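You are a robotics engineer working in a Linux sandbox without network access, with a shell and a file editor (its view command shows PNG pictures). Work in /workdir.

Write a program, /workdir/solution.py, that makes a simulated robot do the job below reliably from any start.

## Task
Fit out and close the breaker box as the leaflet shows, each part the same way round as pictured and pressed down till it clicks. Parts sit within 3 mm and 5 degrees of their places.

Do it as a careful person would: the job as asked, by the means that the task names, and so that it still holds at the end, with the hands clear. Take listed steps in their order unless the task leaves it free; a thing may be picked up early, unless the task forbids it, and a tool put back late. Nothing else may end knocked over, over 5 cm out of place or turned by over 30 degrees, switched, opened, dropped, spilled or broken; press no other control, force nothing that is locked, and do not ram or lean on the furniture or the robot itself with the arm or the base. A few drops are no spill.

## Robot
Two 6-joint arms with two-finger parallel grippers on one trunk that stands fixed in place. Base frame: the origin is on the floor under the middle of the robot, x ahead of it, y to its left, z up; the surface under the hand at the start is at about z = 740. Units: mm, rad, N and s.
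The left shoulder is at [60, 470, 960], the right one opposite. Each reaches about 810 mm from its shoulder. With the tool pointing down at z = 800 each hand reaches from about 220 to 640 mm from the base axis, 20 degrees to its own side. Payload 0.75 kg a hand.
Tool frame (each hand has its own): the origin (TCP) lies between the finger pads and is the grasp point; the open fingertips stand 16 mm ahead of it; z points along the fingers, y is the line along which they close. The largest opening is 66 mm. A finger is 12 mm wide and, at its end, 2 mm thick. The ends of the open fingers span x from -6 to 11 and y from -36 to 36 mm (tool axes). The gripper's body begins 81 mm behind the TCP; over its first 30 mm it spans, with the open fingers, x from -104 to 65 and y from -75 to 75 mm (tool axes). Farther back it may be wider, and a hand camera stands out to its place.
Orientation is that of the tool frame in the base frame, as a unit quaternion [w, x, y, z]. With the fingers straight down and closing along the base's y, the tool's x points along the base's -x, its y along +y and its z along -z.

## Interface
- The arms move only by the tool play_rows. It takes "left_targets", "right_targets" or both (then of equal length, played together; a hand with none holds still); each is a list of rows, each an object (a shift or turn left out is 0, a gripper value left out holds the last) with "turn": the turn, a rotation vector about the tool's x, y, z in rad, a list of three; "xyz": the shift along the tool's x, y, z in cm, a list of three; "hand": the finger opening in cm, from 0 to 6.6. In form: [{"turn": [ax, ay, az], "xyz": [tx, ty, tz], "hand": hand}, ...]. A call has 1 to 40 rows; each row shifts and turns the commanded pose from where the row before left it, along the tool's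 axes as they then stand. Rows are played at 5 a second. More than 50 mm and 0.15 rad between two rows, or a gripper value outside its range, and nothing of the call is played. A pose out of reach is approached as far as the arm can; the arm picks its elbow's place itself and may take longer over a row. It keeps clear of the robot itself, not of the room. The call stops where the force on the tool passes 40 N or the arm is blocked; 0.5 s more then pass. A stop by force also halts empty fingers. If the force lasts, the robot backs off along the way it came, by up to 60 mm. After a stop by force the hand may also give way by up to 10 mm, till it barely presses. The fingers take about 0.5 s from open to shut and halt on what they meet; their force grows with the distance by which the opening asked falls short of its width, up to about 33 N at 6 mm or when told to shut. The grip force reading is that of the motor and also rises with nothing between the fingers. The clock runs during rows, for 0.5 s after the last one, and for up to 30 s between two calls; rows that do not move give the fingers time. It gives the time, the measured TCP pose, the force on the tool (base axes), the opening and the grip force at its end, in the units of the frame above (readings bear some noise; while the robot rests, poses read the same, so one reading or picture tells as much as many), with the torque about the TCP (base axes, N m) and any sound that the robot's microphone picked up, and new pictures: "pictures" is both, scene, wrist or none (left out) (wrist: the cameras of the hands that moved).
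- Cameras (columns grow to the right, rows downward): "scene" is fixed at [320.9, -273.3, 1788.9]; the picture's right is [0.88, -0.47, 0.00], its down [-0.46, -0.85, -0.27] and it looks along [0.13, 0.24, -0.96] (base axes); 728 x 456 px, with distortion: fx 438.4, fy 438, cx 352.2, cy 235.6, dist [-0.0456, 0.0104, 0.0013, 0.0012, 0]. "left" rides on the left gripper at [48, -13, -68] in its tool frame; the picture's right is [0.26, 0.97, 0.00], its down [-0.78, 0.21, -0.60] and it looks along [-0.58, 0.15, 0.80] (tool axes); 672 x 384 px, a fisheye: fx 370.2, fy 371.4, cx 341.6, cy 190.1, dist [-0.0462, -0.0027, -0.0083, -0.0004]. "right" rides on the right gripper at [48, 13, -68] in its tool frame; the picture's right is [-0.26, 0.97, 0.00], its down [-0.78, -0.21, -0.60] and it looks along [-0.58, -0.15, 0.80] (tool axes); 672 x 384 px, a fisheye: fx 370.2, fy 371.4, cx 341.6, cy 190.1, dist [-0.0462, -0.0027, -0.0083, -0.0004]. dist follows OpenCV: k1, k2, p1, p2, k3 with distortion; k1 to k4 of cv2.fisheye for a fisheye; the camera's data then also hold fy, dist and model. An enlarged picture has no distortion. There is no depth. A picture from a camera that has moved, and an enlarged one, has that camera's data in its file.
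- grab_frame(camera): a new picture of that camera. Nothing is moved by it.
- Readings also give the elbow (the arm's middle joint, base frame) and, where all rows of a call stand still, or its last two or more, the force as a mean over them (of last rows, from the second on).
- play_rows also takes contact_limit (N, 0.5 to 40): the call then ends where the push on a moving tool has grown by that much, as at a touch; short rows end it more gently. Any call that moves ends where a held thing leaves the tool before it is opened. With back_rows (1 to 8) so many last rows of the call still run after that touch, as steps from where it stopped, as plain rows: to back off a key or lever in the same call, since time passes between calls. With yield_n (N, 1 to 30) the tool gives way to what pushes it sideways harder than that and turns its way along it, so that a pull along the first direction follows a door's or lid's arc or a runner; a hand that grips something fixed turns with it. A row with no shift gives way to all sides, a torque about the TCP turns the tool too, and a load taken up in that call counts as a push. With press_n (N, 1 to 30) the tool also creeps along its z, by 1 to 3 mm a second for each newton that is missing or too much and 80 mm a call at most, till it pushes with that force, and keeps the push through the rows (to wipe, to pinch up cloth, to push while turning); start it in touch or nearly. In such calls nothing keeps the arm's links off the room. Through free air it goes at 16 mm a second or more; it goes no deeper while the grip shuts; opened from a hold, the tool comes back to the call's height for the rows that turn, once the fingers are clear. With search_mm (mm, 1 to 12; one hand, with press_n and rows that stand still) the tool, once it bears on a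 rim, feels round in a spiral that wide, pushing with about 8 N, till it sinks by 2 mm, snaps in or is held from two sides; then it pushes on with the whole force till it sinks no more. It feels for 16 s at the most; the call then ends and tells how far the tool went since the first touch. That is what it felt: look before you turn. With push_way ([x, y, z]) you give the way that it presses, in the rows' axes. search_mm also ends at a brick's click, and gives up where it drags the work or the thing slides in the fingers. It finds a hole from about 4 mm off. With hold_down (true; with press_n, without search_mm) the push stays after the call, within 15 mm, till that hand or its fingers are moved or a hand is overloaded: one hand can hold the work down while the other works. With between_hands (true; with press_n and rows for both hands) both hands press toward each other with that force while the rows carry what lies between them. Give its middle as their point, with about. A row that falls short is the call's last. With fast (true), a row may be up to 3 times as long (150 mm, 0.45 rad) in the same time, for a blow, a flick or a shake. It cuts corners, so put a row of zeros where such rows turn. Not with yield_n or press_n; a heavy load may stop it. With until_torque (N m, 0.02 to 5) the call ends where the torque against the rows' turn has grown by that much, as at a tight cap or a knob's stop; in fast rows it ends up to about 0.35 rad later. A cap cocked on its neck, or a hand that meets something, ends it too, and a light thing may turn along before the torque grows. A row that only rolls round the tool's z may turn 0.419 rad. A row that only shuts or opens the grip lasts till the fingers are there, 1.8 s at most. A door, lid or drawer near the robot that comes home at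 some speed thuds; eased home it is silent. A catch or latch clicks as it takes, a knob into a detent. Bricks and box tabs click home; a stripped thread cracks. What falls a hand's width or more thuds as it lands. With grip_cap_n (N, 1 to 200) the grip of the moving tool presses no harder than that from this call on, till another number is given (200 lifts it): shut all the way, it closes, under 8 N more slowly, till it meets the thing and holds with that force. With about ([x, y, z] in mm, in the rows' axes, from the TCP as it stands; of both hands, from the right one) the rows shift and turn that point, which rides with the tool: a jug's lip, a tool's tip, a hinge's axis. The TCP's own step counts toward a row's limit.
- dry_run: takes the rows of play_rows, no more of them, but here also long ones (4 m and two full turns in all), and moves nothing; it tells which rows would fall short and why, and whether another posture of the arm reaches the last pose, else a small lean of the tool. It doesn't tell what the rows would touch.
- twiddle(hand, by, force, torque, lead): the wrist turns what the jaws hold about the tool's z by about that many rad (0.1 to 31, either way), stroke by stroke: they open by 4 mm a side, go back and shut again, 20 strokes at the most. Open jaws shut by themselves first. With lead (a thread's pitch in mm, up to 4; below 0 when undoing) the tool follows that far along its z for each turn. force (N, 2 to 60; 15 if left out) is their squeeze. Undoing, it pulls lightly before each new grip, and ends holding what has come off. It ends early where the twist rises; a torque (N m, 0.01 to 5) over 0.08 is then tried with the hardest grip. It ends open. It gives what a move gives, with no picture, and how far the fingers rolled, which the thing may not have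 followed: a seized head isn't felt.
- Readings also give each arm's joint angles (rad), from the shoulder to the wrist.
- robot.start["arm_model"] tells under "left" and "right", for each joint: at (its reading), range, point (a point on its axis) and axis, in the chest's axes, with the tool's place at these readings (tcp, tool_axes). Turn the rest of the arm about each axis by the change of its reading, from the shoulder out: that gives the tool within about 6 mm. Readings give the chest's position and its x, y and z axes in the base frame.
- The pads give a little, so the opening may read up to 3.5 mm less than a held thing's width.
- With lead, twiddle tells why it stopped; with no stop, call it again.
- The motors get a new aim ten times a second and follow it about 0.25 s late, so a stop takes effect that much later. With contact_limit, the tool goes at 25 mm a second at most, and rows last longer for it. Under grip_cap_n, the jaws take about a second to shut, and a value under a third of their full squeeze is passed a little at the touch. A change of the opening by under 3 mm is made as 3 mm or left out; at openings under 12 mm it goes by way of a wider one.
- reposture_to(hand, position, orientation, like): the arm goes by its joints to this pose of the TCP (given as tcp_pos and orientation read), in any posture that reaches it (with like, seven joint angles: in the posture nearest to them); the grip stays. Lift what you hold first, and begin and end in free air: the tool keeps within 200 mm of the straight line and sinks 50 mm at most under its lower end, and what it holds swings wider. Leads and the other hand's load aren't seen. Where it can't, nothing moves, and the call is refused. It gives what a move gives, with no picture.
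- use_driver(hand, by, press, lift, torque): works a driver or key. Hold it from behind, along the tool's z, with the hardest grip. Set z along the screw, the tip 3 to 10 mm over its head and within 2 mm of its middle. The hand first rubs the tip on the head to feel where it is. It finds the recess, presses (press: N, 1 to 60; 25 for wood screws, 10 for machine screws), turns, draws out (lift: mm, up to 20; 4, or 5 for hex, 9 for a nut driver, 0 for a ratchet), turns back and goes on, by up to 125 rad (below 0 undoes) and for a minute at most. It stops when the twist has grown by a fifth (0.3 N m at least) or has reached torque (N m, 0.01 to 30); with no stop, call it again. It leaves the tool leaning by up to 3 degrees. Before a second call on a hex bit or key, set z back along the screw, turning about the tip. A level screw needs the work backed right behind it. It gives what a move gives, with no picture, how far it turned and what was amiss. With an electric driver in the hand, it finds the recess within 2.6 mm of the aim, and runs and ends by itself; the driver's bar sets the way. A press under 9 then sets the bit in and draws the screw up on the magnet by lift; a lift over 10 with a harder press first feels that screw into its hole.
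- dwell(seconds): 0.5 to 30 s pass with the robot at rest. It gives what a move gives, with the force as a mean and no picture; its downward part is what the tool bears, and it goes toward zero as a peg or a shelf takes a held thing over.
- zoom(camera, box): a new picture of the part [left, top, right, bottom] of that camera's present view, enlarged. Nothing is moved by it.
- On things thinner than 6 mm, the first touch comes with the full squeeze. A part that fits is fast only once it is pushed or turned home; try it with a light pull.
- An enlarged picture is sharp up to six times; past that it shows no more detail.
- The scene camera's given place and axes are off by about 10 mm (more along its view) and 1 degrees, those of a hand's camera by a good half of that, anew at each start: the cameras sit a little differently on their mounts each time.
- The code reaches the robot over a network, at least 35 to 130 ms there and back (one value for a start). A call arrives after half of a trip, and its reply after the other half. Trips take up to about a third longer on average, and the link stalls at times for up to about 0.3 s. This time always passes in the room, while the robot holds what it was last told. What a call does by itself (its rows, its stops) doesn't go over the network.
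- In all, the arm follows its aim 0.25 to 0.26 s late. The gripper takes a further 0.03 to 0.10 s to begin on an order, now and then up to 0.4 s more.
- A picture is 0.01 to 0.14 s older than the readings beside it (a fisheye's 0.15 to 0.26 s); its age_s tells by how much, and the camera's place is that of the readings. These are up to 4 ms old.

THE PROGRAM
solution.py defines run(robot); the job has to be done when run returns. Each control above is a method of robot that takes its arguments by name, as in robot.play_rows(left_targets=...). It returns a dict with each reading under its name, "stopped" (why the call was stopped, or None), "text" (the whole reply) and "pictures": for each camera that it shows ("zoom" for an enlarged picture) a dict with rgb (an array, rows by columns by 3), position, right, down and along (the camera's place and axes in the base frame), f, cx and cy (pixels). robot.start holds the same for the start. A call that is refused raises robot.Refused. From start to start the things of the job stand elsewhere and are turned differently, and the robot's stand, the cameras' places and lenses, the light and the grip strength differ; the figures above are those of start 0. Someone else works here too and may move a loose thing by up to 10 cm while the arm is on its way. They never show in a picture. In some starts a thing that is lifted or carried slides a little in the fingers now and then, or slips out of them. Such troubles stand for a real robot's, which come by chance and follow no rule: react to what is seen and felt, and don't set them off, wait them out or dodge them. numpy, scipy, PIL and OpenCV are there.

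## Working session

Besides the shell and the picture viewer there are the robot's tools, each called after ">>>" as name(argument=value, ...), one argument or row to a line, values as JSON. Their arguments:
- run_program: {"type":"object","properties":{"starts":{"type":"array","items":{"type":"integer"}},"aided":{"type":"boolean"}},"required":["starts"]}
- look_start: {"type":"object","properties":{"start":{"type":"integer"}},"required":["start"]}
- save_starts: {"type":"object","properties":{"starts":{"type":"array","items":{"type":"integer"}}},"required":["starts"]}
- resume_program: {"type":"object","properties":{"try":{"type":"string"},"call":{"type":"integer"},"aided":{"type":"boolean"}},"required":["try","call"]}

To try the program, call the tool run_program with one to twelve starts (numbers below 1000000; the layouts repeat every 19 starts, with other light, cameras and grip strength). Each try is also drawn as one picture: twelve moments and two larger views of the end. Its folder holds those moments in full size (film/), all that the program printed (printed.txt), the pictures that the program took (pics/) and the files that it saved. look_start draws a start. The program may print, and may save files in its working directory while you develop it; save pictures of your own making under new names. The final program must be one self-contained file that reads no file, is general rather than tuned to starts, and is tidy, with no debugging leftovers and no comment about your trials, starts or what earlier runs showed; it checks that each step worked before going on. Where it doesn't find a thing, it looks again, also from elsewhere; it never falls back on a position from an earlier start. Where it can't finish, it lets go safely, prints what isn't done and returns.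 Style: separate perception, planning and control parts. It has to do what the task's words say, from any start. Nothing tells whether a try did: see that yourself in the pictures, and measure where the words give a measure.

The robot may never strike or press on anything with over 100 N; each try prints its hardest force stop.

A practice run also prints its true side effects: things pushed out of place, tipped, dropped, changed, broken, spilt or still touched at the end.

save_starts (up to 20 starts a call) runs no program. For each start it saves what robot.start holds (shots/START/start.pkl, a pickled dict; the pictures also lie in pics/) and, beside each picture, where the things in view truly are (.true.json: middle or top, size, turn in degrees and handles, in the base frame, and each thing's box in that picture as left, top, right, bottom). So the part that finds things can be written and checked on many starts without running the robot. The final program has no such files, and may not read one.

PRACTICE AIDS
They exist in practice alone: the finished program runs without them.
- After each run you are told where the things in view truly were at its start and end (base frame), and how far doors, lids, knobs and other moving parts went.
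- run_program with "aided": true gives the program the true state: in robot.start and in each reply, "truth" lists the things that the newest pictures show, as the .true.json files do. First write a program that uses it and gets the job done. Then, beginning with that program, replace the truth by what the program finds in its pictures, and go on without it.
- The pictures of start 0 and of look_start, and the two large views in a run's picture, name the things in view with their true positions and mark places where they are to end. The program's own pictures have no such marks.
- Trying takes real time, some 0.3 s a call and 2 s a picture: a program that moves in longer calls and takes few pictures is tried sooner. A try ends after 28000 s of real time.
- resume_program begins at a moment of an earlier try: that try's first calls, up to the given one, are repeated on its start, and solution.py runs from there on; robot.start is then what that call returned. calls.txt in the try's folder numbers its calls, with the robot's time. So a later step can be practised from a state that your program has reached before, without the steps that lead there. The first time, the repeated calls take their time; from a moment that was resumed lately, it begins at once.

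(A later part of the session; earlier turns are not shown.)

```bash
cd /workdir && ls && wc -l src/*.py && diff -rq src bak/src064; cat src/f_scene.py
```

```text
armfit.py
armfit0.py
armfit1.py
ba.py
ba2.py
bak
base0.py
dev.py
ed.py
exp0.py
fake.py
fitfric.py
jl.py
lg.sh
lib.py
mk.sh
mkdev.sh
mkexp.sh
mkfinal.py
mont.py
old
pic.sh
pics
rp.py
runs
shots
solution.py
src
start0
t1.py
t10.py
t2.py
t3.py
t4.py
t7.py
t8.py
t9.py
tmp
util.py
   102 src/a_geometry.py
   315 src/b_models.py
   133 src/c_kinematics.py
   342 src/d_vision.py
   371 src/e_search.py
   344 src/f_scene.py
   452 src/g_plan.py
   267 src/h_arm.py
   349 src/i_skills.py
   218 src/j_job.py
  2893 total
Files src/e_search.py and bak/src064/e_search.py differ
Files src/i_skills.py and bak/src064/i_skills.py differ


# ======================================================================================
# Perception: the whole scene
# ======================================================================================

class Scene:
    """What lies where, as far as the cameras have shown it."""

    AREA = np.array([[-230, -540], [310, 500]])       # what the scene camera is asked to show
    WORKSPACE = np.array([[-230, -540], [310, 452]])  # beyond this the hands keep high, whatever it shows

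    def __init__(self, robot):
        self.robot, self.lens = robot, robot.start['pictures']['scene']
        self.board = Frame(pose(), None, board_solids())
        self.base = Part(BASE, NEST)
        self.parts, self.arms, self.phantoms = [self.base], [], []
        self.camera = Camera(shifted(camera_pose(self.lens), [-520, 0, -748]), Frame(pose()))
        self.fixtures = Relief([self.board]).heights

    @property
    def robot_pose(self):
        return self.camera.world @ inv(camera_pose(self.lens))

    def loose(self, shape=None):
        return [p for p in self.parts if p.parent is None and (p.shape is shape if shape else p is not self.base)]

    def fitted(self):
        return [p for p in self.parts if p.parent is self.base]

    def part_in(self, place):
        return next((p for p in self.fitted() if np.linalg.norm(p.local[:3, 3] - place) < 5), None)

    def bodies(self, without=None):
        things = [p for p in self.parts if without not in p.chain()]
        return [self.board] + things + [f for arm in self.arms for f in arm.fingers + arm.links]

    def relief(self, without=None):
        hands = {arm.hand for arm in self.arms} | {without}
        return Relief([p for p in self.parts if hands.isdisjoint(p.chain())], self.fixtures)

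    def zoom(self, low, high):
        """A picture from the scene camera of a block of space; None if that lies outside its view."""
        lens, size = self.lens, np.array(self.lens['rgb'].shape[1::-1])
        points = apply(inv(self.camera.world), list(itertools.product(*zip(low, high))))
        matrix = np.array([[lens['f'], 0, lens['cx']], [0, lens.get('fy', lens['f']), lens['cy']], [0, 0, 1]])
        pixels = cv2.projectPoints(points, 0 * X, 0 * X, matrix, np.array(lens.get('dist', np.zeros(5))))[0][:, 0]
        first, last = np.clip([pixels.min(0), pixels.max(0)], 0, size)
        if (last - first).min() < 8:
            return None
        extent = np.maximum(last - first, size / 6)
        first = np.clip((first + last - extent) / 2, 0, size - extent)
        return self.robot.zoom(camera='scene', box=[int(v) for v in (*first, *(first + extent))])['pictures']['zoom']

    def find_board(self):
        """Works out the scene camera's pose over the board, and returns how well that fits."""
        origin, bodies = self.camera.parent, self.bodies()
        align(View(self.zoom((-260, -480, 0), (260, 480, 0)), self.camera), bodies, origin, spread((60, 60, 15), (1, 1, 2)))
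        views = [View(self.zoom((-170, y - 150, 0), (170, y + 150, 0)), self.camera) for y in (-280, 0, 280)]
        results = []
        for axis, count in ((Y, 4), (X, 2), (Y, 4)):  # One rail passes for another, so the fit is begun in many places.
            for start in shifted(origin.local, np.outer(np.arange(-count, count + 1), 12.5 * axis)):
                origin.local = start
                refine(views, bodies, bodies, {origin: (start, spread(15, 1.5))}, (12, 8, 8, 5, 3, 2, 2))
                results.append((agreement(views, bodies, bodies)[0], origin.local))
            fit, origin.local = max(results, key=lambda r: r[0])
        trace('board', *sorted({round(r[0], 2) for r in results})[-5:])
        self.results = results  # DEV
        return fit

    def follow_board(self, view):
        """Tells from a view straight down whether the board has slid, and corrects the camera's and arms' places."""
        camera, before, bodies = view.camera, view.camera.local, self.bodies()
        old_fit = agreement([view], bodies, [self.board])[0]
        refine([view], bodies, [self.board], {camera: (before, spread((8, 8, 0.1), (0.002, 0.002, 1)))}, (20, 12, 8, 5, 3, 2))
        move = camera.local @ inv(before)
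        trace('  board?', old_fit, agreement([view], bodies, [self.board])[0], move[:3, 3], rotvec(move)[2] / DEG)
        if agreement([view], bodies, [self.board])[0] < max(1.3 * old_fit, 0.2):
            camera.local = before
            return False
        self.camera.parent.local = move @ self.camera.parent.local
        for arm in self.arms:
            arm.model.carry(move)
            arm.place_frames()
        return True

    def find_base(self):
        """Looks from above whether the base has slid, and where to."""
        base, bodies, rng = self.base, self.bodies(), np.random.default_rng(0)
        view = View(self.zoom(base.middle - (130, 170, 0), base.middle + (130, 170, 0)), self.camera)
        traced, before = [base] + self.fitted(), base.local
        results = [(0.2, before)]
        top = next((p for p in traced if p.shape is COVER), base)
        evidence, seeds = Evidence(view, self.bodies(base)), before[None]
        for size in (1, 0.4, 0.15, 0.06):
            steps = rng.normal(size=(1000, 3)) * (30, 30, 8 * DEG) * size
            poses = np.repeat(seeds, 1000 // len(seeds), 0) @ pose(steps * (X + Y), Rotation.from_rotvec(steps * Z).as_matrix())
            seeds = poses[np.argsort(-evidence.score(top.shape, poses @ inv(before) @ top.world, 1.5))[:10]]
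        for base.local, tilt in ((before, 0.2), (seeds[0], 1)):
            leeway = base.leeway((4, 4, 1.5 * tilt), (tilt, tilt, 2))
            refine([view], bodies, traced, {base: (base.local, leeway)}, (12, 8, 8, 5, 3, 2))
            results.append((agreement([view], bodies, traced)[0] / (1 + tilt / 10), base.local))
        base.local = max(results, key=lambda r: r[0])[1]
        trace('  base?', *[r[0] for r in results[1:]], (base.local - before)[:3, 3], base, view)
        shift, turn = apart(before, base.local)
        if shift < 1.8 and turn < 1.2 * DEG:
            base.local = before

    def mosaic(self):
        """The table from the scene camera as if that looked straight down, a millimetre to a pixel."""
        (x0, y0), (x1, y1) = self.AREA
        x, y, height = self.camera.world[:3, 3]
        camera = Camera(pose([x, y, height], np.array([Y, X, -Z]).T))
        camera.tint = self.camera.tint
        rgb = np.zeros((x1 - x0, y1 - y0, 3), np.uint8)
        for rows, columns in itertools.product(np.array_split(np.arange(x0, x1), 2), np.array_split(np.arange(y0, y1), 4)):
            tile = self.zoom((rows[0], columns[0], 0), (rows[-1], columns[-1], 0))
            if tile is not None:
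                points = apply(inv(self.camera.world), rows[:, None, None] * X + columns[:, None] * Y)
                pixels = tile['f'] * points[..., :2] / points[..., 2:] + (tile['cx'], tile['cy'])
                rgb[np.ix_(rows - x0, columns - y0)] = sample(tile['rgb'], pixels)
        return View({'rgb': rgb, 'f': height, 'cx': y - y0, 'cy': x - x0}, camera)

    def missing(self, shape):
        return sum(s is shape for s, _ in LEAFLET) + (shape is BASE) - sum(p.shape is shape for p in self.parts)

    def discover(self, view):
        """Looks in a view for the parts that are not accounted for."""
        for shape in 2 * LARGEST_FIRST:
            for material in dict.fromkeys((shape.mark, shape.material)):
                if self.missing(shape):
                    self.parts += self.look_for(shape, material, view, self.missing(shape))

    def discover_best(self, views):
        """The same in several views.  A shadow may pass for a part, so only the best finds count."""
        known, finds = len(self.parts), []
        for view in views:
            self.discover(view)
            trace('  search', view, *[(p, p.fit) for p in self.parts[known:]])
            finds += self.parts[known:]
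            del self.parts[known:]
        for part in sorted(finds, key=lambda p: -p.fit):
            if self.missing(part.shape) and not part.rivals(self.parts[known:]):
                self.parts.append(part)

    def look_for(self, shape, material, view, count):
        heights, evidence, finds = self.relief().without_ridges(), Evidence(view, self.bodies(), 2), []
        ambiguous = any(self.missing(other) for other in LARGEST_FIRST if other is not shape and other.radius == shape.radius)
        guesses = [guess_poses(shape, material, evidence, heights, pixel)
                   for pixel in evidence.leads(shape, material, count + 3)] + guess_stands(shape, evidence)
        for score, seeds in sorted(guesses, key=lambda guess: -guess[0]):
            trace('lead', shape.name, seeds[0][:3, 3].round(), score)
            if score < 0.4 or sum(p.fit > 0.12 + 0.2 * score for p in finds) >= count:
                break
            part = Part(shape, seeds[0])
            part.close_up = self.zoom(part.middle - shape.radius, part.middle + shape.radius * (X + Y))
            views = [View(part.close_up, self.camera)] if part.close_up else []
            views += [view] if view.camera.parent or not views else []
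            fit, mark = locate(part, views, self.bodies(), heights, seeds)
            fit *= near_board(part.middle) * (mark > 0.3 or not ambiguous)
            fit *= 0.5 if apply(part.world, shape.corners)[:, 2].min() > 30 and abs(part.middle[1]) > 130 else 1
            misled = sum(np.linalg.norm(part.middle - at) < 20 for at in self.phantoms)
            part.local, part.fit = max(part.local @ shape.twins, key=lambda placed: placed[2, 2]), fit / 2 ** misled
            if fit > 0.17 and misled < 2 and all(part.fit > p.fit for p in part.rivals(finds)):
                finds = [p for p in finds if p not in part.rivals(finds)] + [part]
        return sorted(finds, key=lambda p: -p.fit)[:count]

    def strays(self, view):
        """The lying parts that a view does not show where they were."""
        bodies = self.bodies()
        evidence, result = Evidence(view, bodies, 2), []
        for part in self.loose():
            cells = cv2.erode(np.uint8(evidence.owners == bodies.index(part)), disc(0.8)) > 0
            cells &= cv2.dilate(np.uint8(evidence.materials == OTHER), disc(6)) == 0
            wrong = (evidence.explained[cells] < 0.15).sum() / (cells.sum() + 6)
            trace('    stray?', part.shape.name, cells.sum(), wrong) if wrong > 0.2 else 0
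            if wrong > (0.25 if part.shape is COVER else 0.45):
                result.append(part)
        return result

    def overview(self):
        return View(self.zoom((-200, -440, 0), (220, 420, 0)), self.camera)

    def confirm(self, part):
        """Fits a lying part to a new close-up.  Returns whether it may be there: one that is hidden may."""
        part.close_up = self.zoom(part.middle - part.shape.radius, part.middle + part.shape.radius * (X + Y))
        if part.close_up:
            view = View(part.close_up, self.camera)
            if Evidence(view, self.bodies(part)).support(part)[0] > 0.45:
                return self.relocate(part, [view])
        part.close_up = None
        return True

    def dismiss(self, part):
        """Forgets a part that is not there, or no longer, and notes the place so as not to be misled again."""
        self.parts.remove(part)
        self.phantoms.append(part.middle)

    def rename(self, part, shape):
        """Corrects a part's kind; those that have passed for that kind so far are to be found anew."""
        self.parts = [p for p in self.parts if p not in self.loose(shape)]
        part.shape, part.solids = shape, shape.solids

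    def relocate(self, part, views):
        """Fits a lying part anew; it may stand between the board's rails or on them.  Returns whether it is there."""
        before, margin, others, relief = part.local, part.margin, self.bodies(part), self.relief(part)
        for heights in (relief.without_ridges(), relief.heights):
            fit = locate(part, views, others, heights, np.array([before] * 5))[0]
            if fit > 0.13 and agreement(views[:1], others + [part], [part], 4)[0] > 0.2:
                part.local = part.shape.nearest(part.local, before)
                return True
            part.local, part.margin = before, margin
        return False

    def survey(self, doubtful=()):
        """Finds the parts that are missing or have moved; the doubtful ones get a close look."""
        view = self.mosaic()
        if self.follow_board(view):
            doubtful = self.loose()
        self.find_base()
        for part in [p for p in self.loose() if p in doubtful] + [p for p in self.strays(view) if p not in doubtful]:
            if not self.confirm(part):
                self.parts.remove(part)
        self.discover(view)
        self.map_surroundings(view)
        trace('survey', view, *self.loose())
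        return view  # DEV

    def map_surroundings(self, view):
        """Marks as tall whatever stands beside the board, all beyond the workspace, and the robot's stand."""
        evidence, places = Evidence(view, self.bodies(), 2), Relief.places()
        foreign = evidence.explained < 0.2
        foreign &= np.maximum(view.likeness(YELLOW, evidence.grid), view.likeness(PINE, evidence.grid)) <= view.likeness(
            WHITE, evidence.grid) + 0.1
        x, y = np.moveaxis(view.on_plane(evidence.grid, 0)[..., :2], -1, 0)
        foreign &= (x > -190) & ((x > 175) | (abs(y) > 425))
        _, labels, stats, _ = cv2.connectedComponentsWithStats(cv2.morphologyEx(np.uint8(foreign), cv2.MORPH_OPEN, disc(2)))
        foreign = np.uint8((labels > 0) & (stats[labels, cv2.CC_STAT_AREA] > 400))
        foreign = sample(cv2.morphologyEx(foreign, cv2.MORPH_CLOSE, disc(10)), (places - self.AREA[0])[..., ::-1] / 2) > 0
        x = places[..., 0]
        foreign |= (x > -200) & ((places < self.WORKSPACE[0]) | (places > self.WORKSPACE[1])).any(-1)
        heights = np.where(foreign, 80 + 1.8 * np.maximum(x - 200, 0), -8)
        stand = apply(self.robot_pose, [210, 0, 845])
        heights[x < stand[0]] = stand[2]
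        self.fixtures = Relief([self.board], np.float32(heights)).heights


def find_fingers(arm, view):
    """Tells the arm's model how its camera sits on its mount, if the outlines of both fingers can be fitted."""
    model, results = arm.model, []
    offsets = sorted(itertools.product((0, -1, 1), (0, -1, 1), range(-3, 4)), key=np.linalg.norm)
    for start in [model.mount] + list(model.nominal[1] @ pose(np.multiply(offsets, (7, 7, 9)))):
        arm.camera.local = start
        information = refine([view], arm.fingers, arm.fingers, {arm.camera: (start, spread((7, 7, 12), 0.7))},
                             (40, 30, 20, 12, 8, 5, 3, 2) if results else (5, 3, 2, 2))
        results.append((min(agreement([view], arm.fingers, [f])[0] for f in arm.fingers), arm.camera.local, information))
        if results[-1][0] > 0.33:
            break
    fit, mount, information = max(results, key=lambda r: r[0])
    trace('fingers', arm.name, fit, len(results), difference(model.nominal[1], mount)[:3])
    if fit > 0.24:
        model.add_mount(mount, information)
    arm.place_frames()


def glance(scene, arm, base_doubt=1):
    """A view from the hand's camera, by which the arm's model and the base's pose are corrected."""
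    picture = scene.robot.zoom(camera=arm.name, box=[75, 0, 615, 200])['pictures']['zoom']
    view, model, base = View(picture, arm.camera, arm.links), arm.model, scene.base
    if len(model.mounts) < 3 and not arm.load:
        find_fingers(arm, view)
    bodies, doubt = scene.bodies(), model.doubt(arm.q)
    traced = [scene.board, base] + [p for p in scene.fitted() if p.shape.material == WHITE]
    priors = {arm.hand: (arm.tool, 2 * doubt),
              base: (base.local, base_doubt ** 2 * base.leeway((0.8, 0.8, 0.15), (0.1, 0.15, 0.4)))}
    if np.trace(doubt[:3, :3]) + 150 ** 2 * np.trace(doubt[3:, 3:]) > 5 ** 2:
        align(view, bodies, arm.hand, doubt)
    information = refine([view], bodies, traced, priors, (12 * base_doubt, 12, 8, 5, 3, 2))
    fit, count = agreement([view], bodies, traced)
    trace('glance', arm.name, fit, count, (arm.tool - priors[arm.hand][0])[:3, 3], 'base', base.local[:3, 3], rotvec(base.local) / DEG)
    if fit > 0.2 and count > 40:
        shared = information[:6, 6:] @ np.linalg.solve(information[6:, 6:] + np.linalg.inv(priors[base][1]), information[6:, :6])
        model.add_sighting(arm.q, arm.tool, information[:6, :6] - shared)
        arm.correction = (arm.q, difference(model.forward(arm.q), arm.camera.world @ inv(model.mount)))
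    else:
        base.local = priors[base][0]
    arm.place_frames()
    return view


def check_way_round(scene, part, view):
    """Turns the busbar, whose sides look much alike, end for end if the views so far speak for that."""
    bodies, fits = scene.bodies(), []
    ways = [part.local, part.local @ part.reversal]
    for way in ways:
        fits.append(0)
        for start in way @ pose(np.outer((-1.6, 0, 1.6), X)):
            part.local = start
            refine([view], bodies, [part], {part: (start, part.leeway((1.5, 1.5, 1), 3))}, (12, 8, 5, 3, 2), 4)
            fits[-1] = max(fits[-1], agreement([view], bodies, [part], 4)[0])
    if part.weigh(ways, fits[0] - fits[1]):
        part.gripped = part.local


def in_sight(scene, part, view):
    """Whether a view shows enough of a held part to tell anything about it."""
    bodies = scene.bodies(part) + [part]
    in_hand = [body for body in bodies if body.parent is part.parent]
    return len(view.outline(bodies, [part], 6)) >= 0.3 * len(view.outline(in_hand, [part], 6))


def kind_by_lever(scene, part, view):
    """The kind of a held part: the one that it was taken for, unless its lever plainly has another's colour."""
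    evidence = Evidence(view, scene.bodies(part), 5)
    leads = {shape: evidence.support(Part(shape, part.world))[1] - (0.65 if shape.mark == DARK else 0.4)
             for shape in LARGEST_FIRST if (shape.radius, shape.material) == (part.shape.radius, part.shape.material)}
    leads[part.shape] = evidence.support(part)[1]
    return max(leads, key=leads.get)


def refit_held(scene, part, view):
    """Finds how a part sits between the fingers, where it can swing and slide, downward above all."""
    others, shape, hand, results = scene.bodies(part), part.shape, part.parent.world, []
    evidence, rng = Evidence(view, others, 5), np.random.default_rng(0)
    seeds = sunk = pose(np.outer((0, -10, -20, -30), hand[2, :3])) @ part.gripped
    for size in (1, 0.5, 0.25, 0.12):
        steps = rng.normal(size=(800 // len(seeds), len(seeds), 3)) * (6, 22 * DEG, 6) * size
        swings = Rotation.from_rotvec((steps * Y).reshape(-1, 3)).as_matrix().reshape(*steps.shape, 3)
        poses = (pose(TIP + steps * (X + Z), swings) @ pose(-TIP) @ seeds).reshape(-1, 4, 4)
        seeds = poses[np.argsort(-evidence.score(shape, hand @ poses, 1.5))[:10]]
    for start, play in [(part.gripped, 0.6), (seeds[0], 1.5)] + [(placed, 3) for placed in sunk]:
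        carry, part.local = adjoint(inv(start) @ pose(TIP)), start
        leeway = carry @ spread((play, 0.4, play), (1, 2 + play, 1)) @ carry.T
        refine([view], others + [part], [part], {part: (start, leeway)}, (12, 8, 5, 3, 2) if play < 2 else (24, 16, 8, 5, 3, 2))
        slide = hand[:3, :3] @ (apply(start, shape.middle) - apply(part.gripped, shape.middle))
        oddness = np.linalg.norm(slide / (25, 25, 25 if slide[2] > 0 else 70)) + apart(start, part.gripped)[1]
        if not results or within_solids(apply_all(inv(part.local)[None], TIP[None]), shape.solids, 4).any():
            results.append((agreement([view], others + [part], [part])[0] / (1 + oddness), part.local))
    trace('  held', *[r[0] for r in results], '|', *[apart(part.gripped, r[1])[0] for r in results])
    (fit, part.local), (best_fit, best) = results[0], max(results, key=lambda r: r[0])
    if best_fit > 1.25 * fit + 0.03:
        part.local = part.gripped = best
    if face_mark(part, [evidence]):
        part.gripped = part.local
```

```bash
cd /workdir && cat src/e_search.py && cat tmp/dom.py
```

```text
# ======================================================================================
# Perception: finding parts
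# ======================================================================================

class Relief:
    """The height of everything on the table, cell by cell."""

    CELL, LOW, SIZE = 1.5, np.array([-420, -660]), (560, 880)

    def __init__(self, bodies, heights=None):
        self.heights = np.full(self.SIZE, -8, np.float32) if heights is None else heights.copy()
        for body in bodies:
            placed = body.world
            for solid in body.solids:
                self.add(solid, placed)

    def add(self, solid, placed):
        cells = (apply(placed, solid.vertices)[:, :2] - self.LOW) / self.CELL
        (i, j), (k, m) = np.clip(np.ceil([cells.min(0), cells.max(0)]), 0, self.SIZE).astype(int)
        normals = solid.planes[:, :3] @ placed[:3, :3].T
        x, y = self.LOW[0] + self.CELL * np.arange(i, k)[:, None], self.LOW[1] + self.CELL * np.arange(j, m)
        top, bottom = 1e4, -1e4
        for (a, b, c), d in zip(normals, solid.planes[:, 3] - normals @ placed[:3, 3]):
            z = -(a * x + b * y + d) / (c + 1e-9)
            top, bottom = (np.minimum(top, z), bottom) if c > -1e-9 else (top, np.maximum(bottom, z))
        np.maximum(self.heights[i:k, j:m], np.where(top >= bottom, top, -8), out=self.heights[i:k, j:m])

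    @classmethod
    def cells(cls, x, y):
        i, j = (np.clip((v - np.float32(cls.LOW[n])) / cls.CELL + 0.5, 0, cls.SIZE[n] - 1).astype(np.int32)
                for n, v in enumerate((x, y)))
        return i * cls.SIZE[1] + j

    @classmethod
    def places(cls):
        return cls.LOW + cls.CELL * np.indices(cls.SIZE, np.float32).transpose(1, 2, 0)

    def widened(self, by):
        return cv2.dilate(self.heights, disc(by / self.CELL))

    def without_ridges(self):
        return cv2.morphologyEx(self.heights, cv2.MORPH_OPEN, disc(2))


def disc(radius):
    offsets = np.arange(-int(radius), int(radius) + 1)
    return np.uint8(np.hypot(offsets[:, None], offsets) <= radius + 0.3)


def near_board(points):
    """A weight that is 1 on the board and fades beside it."""
    return 1 / (1 + ((np.maximum(abs(points[..., :2]) - (190, 440), 0) / 70) ** 2).sum(-1))


class Evidence:
    """What a view shows that the known bodies do not account for."""

    def __init__(self, view, bodies, step=3):
        self.view, self.step, self.grid = view, step, view.grid(step)
        placed = view.placed(bodies)
        hit, depth, facing = view.cast(placed, self.grid.reshape(-1, 2))
        self.depth = np.float32(depth.reshape(self.grid.shape[:2]))
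        self.materials = np.array([p[1].material for p in placed] + [WOOD])[hit].reshape(self.depth.shape)
        self.owners = np.array([p[0] for p in placed] + [-1])[hit].reshape(self.depth.shape)
        upright = (facing @ view.camera.world[2, :3] < 0.5).reshape(self.depth.shape) & (self.materials != WOOD)
        self.explained = np.maximum.reduce([self.materials == OTHER, view.likeness(self.materials, self.grid),
                                            upright * view.likeness(SHADE, self.grid)])
        self.maps = {}

    def gain(self, material, blur):
        """For each cell, the worth of covering it with a lit face and with one that may be in shade."""
        if (material, blur) not in self.maps:
            lit = self.view.likeness(material, self.grid) * (1 - 0.5 * self.explained) - 0.15 - 0.35 * self.explained
            shaded = np.maximum(lit, 0.8 * self.view.likeness(SHADE, self.grid) - 0.6)
            self.maps[material, blur] = [cv2.GaussianBlur(g, (0, 0), blur).ravel() for g in (lit, shaded)]
        return self.maps[material, blur]

    def edges(self, blur):
        """For each of eight directions: how near each cell is to an edge that runs that way."""
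        if blur not in self.maps:
            gu, gv = self.view.gradient
            uu, uv, vv = (cv2.blur(cv2.transform(p, np.ones((1, 3))), (self.step | 1,) * 2)[::self.step, ::self.step]
                          [:self.depth.shape[0], :self.depth.shape[1]] for p in (gu * gu, gu * gv, gv * gv))
            layers = []
            for angle in np.arange(8) * np.float32(np.pi / 8):
                across = np.float32(np.sin(angle) ** 2 * uu - np.sin(2 * angle) * uv + np.cos(angle) ** 2 * vv)
                contrast = np.sqrt(np.maximum(6 * across - 5 * (uu + vv), 0))
                layers.append(cv2.GaussianBlur(cv2.dilate(contrast / (contrast + 0.1), disc(blur)), (0, 0), blur))
            self.maps[blur] = np.reshape(layers, (8, -1))
        return self.maps[blur]

    def cells(self, in_camera, points):
        """For each pose and point: its cell in the grid, whether it shows there, and its ray."""
        x, y, z = apply_all(in_camera, points)
        x, y, (rows, columns) = x / np.maximum(z, 1), y / np.maximum(z, 1), self.depth.shape
        u, v = (np.float32(self.view.f / self.step) * c + np.float32(middle / self.step + 0.5)
                for c, middle in zip((x, y), self.view.centre))
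        inside = (u >= 0) & (u < columns) & (v >= 0) & (v < rows)
        cells = (v.astype(np.int32) * columns + u.astype(np.int32)) * inside
        return cells, inside & (z < self.depth.ravel()[cells] + 6), x, y

    def viewpoints(self, shape, poses):
        in_camera = inv(self.view.camera.world) @ poses
        eye = -np.einsum('nji,nj->ni', in_camera[:, :3, :3], in_camera[:, :3, 3]) - shape.middle
        return np.float32(in_camera), eye, (eye @ SIGHT_LINES.T).argmax(1)

    def exposed(self, shape, poses):
        """For each pose and each point of the shape's faces: its cell, and how much of it shows."""
        in_camera, eye, line = self.viewpoints(shape, poses)
        cells, shows, _, _ = self.cells(in_camera, shape.points)
        planes = np.c_[shape.normals, ((shape.middle - shape.points) * shape.normals).sum(1)]
        facing = np.float32(np.c_[eye, np.ones(len(eye))] / np.linalg.norm(eye, axis=1)[:, None]) @ np.float32(planes.T)
        return cells, shape.exposure[line] * np.maximum(facing, 0) * shows

    def colour_score(self, shape, poses, blur=0.6):
        """How much more of the picture is accounted for if the shape lies in each of the poses."""
        cells, weight = self.exposed(shape, poses)
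        materials, layer = np.unique(shape.materials, return_inverse=True)
        gains = np.concatenate([self.gain(m, blur) for m in materials])
        layer = 2 * layer + (poses[:, 2, :3] @ shape.normals.T < 0.5)
        return (weight * gains[layer, cells]).sum(1) / (0.5 + 0.5 * weight.sum(1))

    def edge_score(self, shape, poses, blur):
        in_camera, _, line = self.viewpoints(shape, poses)
        cells, shows, x, y = self.cells(in_camera, shape.edge_points)
        dx, dy, dz = in_camera[:, :3, shape.edge_axes].transpose(1, 0, 2)
        direction = (np.arctan2(dy - y * dz, dx - x * dz) * (8 / np.pi) + 16.5).astype(np.int32) & 7
        return (shape.edge_exposure[line] * np.where(shows, self.edges(blur)[direction, cells], 0.15)).sum(1)

    def score(self, shape, poses, blur=0.6):
        return self.colour_score(shape, poses, blur) + self.edge_score(shape, poses, blur)

    def support(self, part):
        """The share of the part that shows, and how well its mark, its body and all round it fit in colour."""
        placed, shape = self.view.placed([part]), part.shape
        hit, depth, facing = self.view.cast(placed, self.grid.reshape(-1, 2))
        shows = (hit >= 0) & (depth < self.depth.ravel() + 6)
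        if not shows.any():
            return 0, 0, 0, 0
        materials, pixels = np.array([p[1].material for p in placed])[hit[shows]], self.grid.reshape(-1, 2)[shows]
        weight = np.where(facing[shows] @ self.view.camera.world[2, :3] < 0.5, 0.3, 1)
        like = self.view.likeness(materials, pixels)
        groups = [weight * (materials == m) for m in (shape.mark, shape.material)]
        inner, outer = (cv2.dilate(np.uint8(hit >= 0).reshape(self.depth.shape), disc(r)) for r in (3, 6))
        outline = cv2.convexHull(np.float32(self.view.project(apply(part.world, shape.corners))))
        return (min(shows.sum() * self.step ** 2 / cv2.contourArea(outline), 1),
                *[(w @ like + 0.2) / (w.sum() + 0.6) for w in groups],
                (self.explained * (outer - inner)).sum() / ((outer - inner).sum() + 1))

    def leads(self, shape, material, count):
        """Pixels at which one material of the shape may be, the likeliest first."""
        fresh = 1 - cv2.dilate(self.explained, disc(0.8))
        per_mm = self.view.f / self.step / np.percentile(self.depth, 25)

        def share(of, size):
            return cv2.GaussianBlur(fresh * self.view.likeness(of, self.grid), (0, 0), size * per_mm)

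        size = np.sqrt(shape.areas[material] / 4)
        response = share(material, size / 5) - 0.8 * share(material, min(size, 50))
        response *= np.minimum(1, 8 * share(shape.material, shape.radius / 2))
        response *= near_board(self.view.on_plane(self.grid, 20))
        peaks = response >= cv2.dilate(response, disc(np.clip(size / 2, 12, 25) * per_mm))
        peaks &= response > max(0.015, 0.15 * response.max())
        return self.grid[peaks][np.argsort(-response[peaks])[:count]]


def lay_down(shape, poses, heights):
    """The poses lowered onto the relief, and how far (rad) the part could still tip from each."""
    x, y, z = apply_all(poses, shape.skin)
    air = z - heights.ravel()[Relief.cells(x, y)]
    drop = air.min(1, keepdims=True)
    air, x, y = air - drop + 0.3, x - x.mean(1, keepdims=True), y - y.mean(1, keepdims=True)
    hinges = np.float32(unit(poses[:, :2, :3].transpose(2, 0, 1) + 1e-6)).transpose(0, 2, 1)[..., None]
    slopes = [(c * y - s * x) / air for c, s in (*hinges, (0, 1), (1, 0))]
    prop = np.min([np.minimum(s.max(1), -s.min(1)) for s in slopes], axis=0)
    return shifted(poses, -drop * Z), np.arctan2(1, np.maximum(prop, 1))


def search(shape, evidences, heights, seeds, shift, flat_rounds=0, pivot=None, propped=False):
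    """Lets each seed pose climb to a better score; returns the best few, the best first.

    The part rests on the relief unless it is propped, by something that the relief lacks.
    """
    rng, pivot = np.random.default_rng(0), shape.middle if pivot is None else pivot
    for stage in range(flat_rounds + 6):
        brood, shrink = np.clip(800 // len(seeds), 8, 60), 0.72 ** stage
        poses = np.repeat(seeds, brood, 0)
        steps = rng.normal(size=(len(poses), 6)) * [shift, shift, shift * propped, 7 * DEG, 7 * DEG, 12 * DEG] * shrink
        steps[::1 if stage < flat_rounds else 2, 3:5] = steps[::brood] = 0
        poses = pose(poses[:, :3] @ np.r_[pivot, 1] + steps[:, :3],
                     Rotation.from_rotvec(steps[:, 3:]).as_matrix() @ poses[:, :3, :3]) @ pose(-pivot)
        lowered, tipping = lay_down(shape, poses, heights)
        poses = shifted(lowered, (poses - lowered)[:, :3, 3].clip(0, 20 * propped))
        scores = np.mean([e.score(shape, poses, 1.5 if stage < 3 else 0.6) for e in evidences], 0)
        scores -= (0.1 if propped else 0.4) * (tipping + shape.oddness(poses))
        best = scores.reshape(-1, brood).argmax(1) + brood * np.arange(len(seeds))
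        seeds = poses[best[np.argsort(-scores[best])[:max(len(seeds) * 3 // 5, 10)]]]
    return seeds


def guess_poses(shape, material, evidence, heights, pixel):
    """The best score for the shape with that material near a pixel, and the poses that come near it."""
    points, guesses = shape.points[shape.materials == material], []
    centre = points.mean(0)
    for turns, handicap in ((shape.turns, 0), (shape.slants, 0.2)):
        level = 20
        for _ in range(3):
            seeds = pose(evidence.view.on_plane(pixel, level), turns) @ pose(-centre)
            level = lay_down(shape, seeds, heights)[0][:, 2:3] @ np.r_[centre, 1]
        seeds = search(shape, [evidence], heights, seeds, 2 + points.std(0).max() / 3, 2, centre)
        guesses.append((evidence.score(shape, seeds[:1])[0] - handicap, seeds))
        if not 0.4 < guesses[0][0] < 1.1:
            break
    return max(guesses, key=lambda guess: guess[0])


def stands_for(shape):
    """For each pair of the board's rails that fits a shape, its two poses standing between them."""
    return [pose([x, y, 0], YAWS[::6]) for x, y, gap in STANDS if shape.high[2] > 60 and 0 < gap - shape.high[1] < 1.2]


def toppled_poses(shape):
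    """For each rail of a stand, the poses of a slim part that has fallen over it, as one of a row of dominoes does."""
    (_, half_width, _), height, tilts = shape.high, shape.middle[2], np.array([[52], [60], [68], [76]]) * DEG
    middles = (height * np.cos(tilts) + half_width * np.sin(tilts) + 1) * Z
    return [np.concatenate([pose(way[:3, 3] + middles + 22 * side * Y, Rotation.from_rotvec(-side * tilts * X).as_matrix()
                                 @ way[:3, :3]) @ pose(-shape.middle) for way in stand])
            for stand in stands_for(shape) for side in (-1, 1) if half_width < 10]


def guess_stands(shape, evidence):
    """Scores and poses for the shape standing in each stand, or fallen over there."""
    return [(evidence.score(shape, poses).max(), poses) for poses in stands_for(shape) + toppled_poses(shape)]


def unlike_poses(shape, poses, count):
    kept = []
    for candidate in poses:
        gaps = [apart(k, shape.nearest(candidate, k)) for k in kept]
        if all(shift > 2 or turn > 6 * DEG for shift, turn in gaps):
            kept.append(candidate)
    return kept[:count]


class Part(Frame):
    def __init__(self, shape, placed):
        super().__init__(placed, None, shape.solids)
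        self.shape, self.close_up = shape, None
        self.fit = 0          # how well it fitted the views in which it was found
        self.gripped = None   # its pose in the hand when it was taken
        self.missed = []      # grasps that have failed
        self.refusals = 0     # how often it has gone into its seat without a click
        self.tries = 0        # how often it has been offered to its seat
        self.fast = False     # whether it has withstood a pull
        self.margin = 0.02    # for the busbar: by how much this way round has fitted the views better than the other,
        self.reversal = BUSBAR_WAYS[1]  # and the move that leads from this way to the other

    @property
    def middle(self):
        return apply(self.world, self.shape.middle)

    def rivals(self, finds):
        """Those of some other finds that claim the same place."""
        return [p for p in finds if np.linalg.norm(p.middle - self.middle) < 0.6 * min(p.shape.radius, self.shape.radius)]

    def weigh(self, ways, lead):
        """Adds to the lead of its pose over the other way round, and takes the better.  Returns whether that is the other."""
        margin = self.margin + lead
        self.local, other = ways[::-1] if margin < 0 else ways
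        self.margin, self.reversal = abs(margin), inv(self.local) @ other
        trace('  way round', lead, 0, margin)
        return margin < 0

    def leeway(self, shift, turn):
        """Covariance of the part's pose from deviations about its middle, along the board's axes."""
        carry = adjoint(inv(self.world) @ pose(self.middle))
        return carry @ spread(shift, turn) @ carry.T


def face_mark(part, evidences):
    """Turns a part end for end if its mark plainly shows on the other side.  Returns whether it did."""
    if part.shape.mark == part.shape.material:
        return False
    ways, marks = part.local @ pose(rotation=YAWS[::6]), []
    for part.local in ways:
        marks.append([e.support(part)[1] for e in evidences])
    turned = max(np.subtract(marks[1], marks[0]), key=abs) > 0.4
    part.local = ways[int(turned)]
    trace('  FLIPPED', part.shape.name, *marks) if turned else 0
    return turned


def best_fit(part, evidences, others, heights, seeds, shift):
    """The likeliest rest of a part that some seed poses lead to: its score, how well its edges fit, and its pose."""
    shape, views, results = part.shape, [e.view for e in evidences], []
    starts = unlike_poses(shape, search(shape, evidences, heights, seeds, shift), 6 if shape.radius < 40 else 3)
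    for start in starts + [lay_down(shape, shape.upright(starts[0])[None], heights)[0][0]] * (shape is PLATE):
        part.local = start
        refine(views, others + [part], [part], {part: (start, part.leeway((2, 2, 0.6), (3, 3, 5)))}, spacing=4)
        edges = agreement(views, others + [part], [part], 4)[0]
        gain = np.mean([e.colour_score(shape, part.local[None])[0] for e in evidences])
        odd = 1.2 * lay_down(shape, start[None], heights)[1] + 0.5 * shape.oddness(part.local[None])
        trace('lead   cand', part.local[2, :3], gain, edges, odd)
        results.append((gain + 3 * edges - odd[0], edges, part.local))
    return max(results, key=lambda r: r[0])


def free_fit(shape, views, others, starts, shift, turn):
    """The best fit of a shape's edges from the first few starts, whatever it rests on, and its pose then."""
    part, results = Part(shape, pose()), []
    for part.local in unlike_poses(shape, starts[:30], 4):
        refine(views, others + [part], [part], {part: (part.local, part.leeway(shift, turn))}, (16, 12, 8, 5, 3, 2), spacing=4)
        results.append((agreement(views, others + [part], [part], 4)[0], part.local))
    return max(results, key=lambda r: r[0])


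def propped_fit(part, evidences, others, heights):
    """The fit of a part that leans or lies on something unknown."""
    leans = [rot(angle * DEG * axis) for angle in (0, 15, 30) for axis in YAWS[:, 0]]
    seeds = pose(part.middle + 8 * Z, leans) @ pose(-part.middle) @ part.local
    starts = search(part.shape, evidences, heights, seeds, 5, propped=True)
    return free_fit(part.shape, [e.view for e in evidences], others, starts, 3, 5)


def toppled_fit(shape, evidences, others, near):
    """The fit of a part that has fallen over in a stand near some pose."""
    groups = [poses for poses in toppled_poses(shape) if np.hypot(*apply(poses[0] - near, shape.middle)[:2]) < 26]
    if not groups:
        return 0, near
    starts = np.concatenate([shifted(poses, (x, y, 0)) for poses in groups for x in range(-12, 13, 4) for y in (-4, 0, 4)])
    starts = starts[np.argsort(-sum(e.score(shape, starts) for e in evidences))]
    return free_fit(shape, [e.view for e in evidences], others, starts, (3, 3, 0.8), (5, 2, 4))


def locate(part, views, others, heights, seeds):
    """Fits a lying part to the views, starting from the seed poses.

    Returns how well it fits, and how well its mark does.
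    """
    shape, evidences = part.shape, [Evidence(view, others) for view in views]
    if shape.radius < 40:
        rolls = [rot(a * DEG * np.eye(3)[np.argmax(shape.high - shape.low)]) for a in range(30, 360, 30)]
        seeds = np.concatenate([seeds[:5], seeds[0] @ pose(shape.middle, rolls) @ pose(-shape.middle)])
    _, edges, part.local = best_fit(part, evidences, others, heights, seeds, 3.5)
    part.reversal = BUSBAR_WAYS[1]
    if shape is BUSBAR and part.local[2, 2] < 0.7:  # Aslant on one face, it looks much as it does flat on the other.
        scores, fits, ways = zip(*[best_fit(part, evidences, others, heights, way @ BUSBAR_ROLLS, 2)
                                   for way in part.local @ BUSBAR_WAYS])
        edges = fits[int(part.weigh(ways, (scores[0] - scores[1]) * len(views) / 3))]
    if edges < 0.35:
        toppled_edges, toppled = toppled_fit(shape, evidences, others, seeds[0])
        trace('  TOPPLED?', edges, toppled_edges, Part(shape, toppled)) if toppled_edges else 0
        if toppled_edges > max(0.26, 1.15 * edges):
            edges, part.local = toppled_edges, toppled
    if edges < 0.32 and shape.radius < 100 and (shape.radius > 40 or len(views) > 1):
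        propped_edges, propped = propped_fit(part, evidences, others, heights)
        if propped_edges > 0.4:
            trace('  PROPPED', edges, propped_edges, part, Part(shape, propped))
            edges, part.local = propped_edges, propped
    if shape is PLATE and part.local[2, 2] > np.cos(8 * DEG):
        (level,), (tipping,) = lay_down(shape, shape.upright(part.local)[None], heights)
        if tipping < 0.1 and apart(level, part.local)[0] < 2.5:
            part.local = level
    face_mark(part, evidences)
    shown, mark, body, surround = np.array([e.support(part) for e in evidences]).T
    trace('  fit', shown, mark, body, surround, edges)
    if shown.max() < 0.15:
        return 0, 0
    return edges * np.sqrt(body[shown >= 0.15].min()) * (0.2 + 0.8 * surround.max()), mark.max()
exec(open('tmp/replay.py').read())
def desc(p): return f'{p.shape.name[:6]} {p.middle.round().astype(int)} t{round(np.arccos(p.local[2,2])/DEG)} x{p.local[0,0]:+.0f} f{p.fit:.2f}'
def tr(*a):
    if str(a[0]).strip() in SHOW: print(*[f'{x:.2f}' if isinstance(x,(float,np.floating)) else desc(x) if isinstance(x,Part) else x for x in a if not isinstance(x,View)])
lib.trace=tr; SHOW=set()
def case(run,first,k,last,nfit):
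    global SHOW
    SHOW=set(); t=Tape(run); sc=Scene(t); sc.find_board(); real=sc.zoom
    def stage(k,last,fresh=False):
        sc.zoom=real; t.seek(k); view=sc.mosaic(); sc.follow_board(view); sc.find_base()
        for st in STATIONS[1:]*(k>20):
            t.seek(k+8); v=View(picture(t.P[k+8]),sc.camera); b=sc.base.local; a=agreement([view],sc.bodies(),[sc.base])[0]; sc.base.local=st; sc.find_base()
            if agreement([view],sc.bodies(),[sc.base])[0]<a: sc.base.local=b
        cl=[p for p in (picture(t.P[j]) for j in t.ks if k+8<j<=last) if p['position'][2]>1500]
        def zoom(lo,hi):
            m=apply(inv(sc.camera.world),(np.add(lo,hi))/2); big=hi[0]-lo[0]>200
            return min(cl,key=lambda p:np.linalg.norm(p['f']*m[:2]/m[2]+(p['cx']-364,p['cy']-226))+(300 if (p['f']<2300)!=big else 0))
        sc.zoom=zoom; t0=time.time()
        for p in sc.strays(view):
            if not sc.confirm(p): sc.parts.remove(p)
        sc.discover(view); print(run,k,f'{time.time()-t0:.0f}s',[desc(p) for p in sc.loose() if 'breaker' in p.shape.name])
    stage(11,first); SHOW=set(sys.argv[1:])
    keep=[p for p in sc.parts if p is sc.base or 'breaker' in p.shape.name and p.shape is not ORANGE_BREAKER]
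    sc.parts=list(keep); n0=len(keep); fit_lines(sc,6); sc.parts[n0:]=sc.parts[n0+6-nfit:]
    miss=sc.missing; sc.missing=lambda s: miss(s) if 'breaker' in s.name else 0
    stage(k,last); sc.parts=[sc.base]+sc.fitted(); stage(k,last)
def mos(run,a):
    t=Tape(run); S=[k for k in t.ks if json.load(open(t.P[k][:-3]+'json'))['position'][2]>1500]
    k=next(k for k in S if k>=a and all(k+i in S for i in range(9))); last=k
    while last+1 in S: last+=1
    return k,last
for run,a,n in (('065_start313',905,6),('061_start289',263,2),('061_start289',307,2),('061_start291',222,2),('061_start288',451,2)):
    case(run,mos(run,11)[1],*mos(run,a),n)
```

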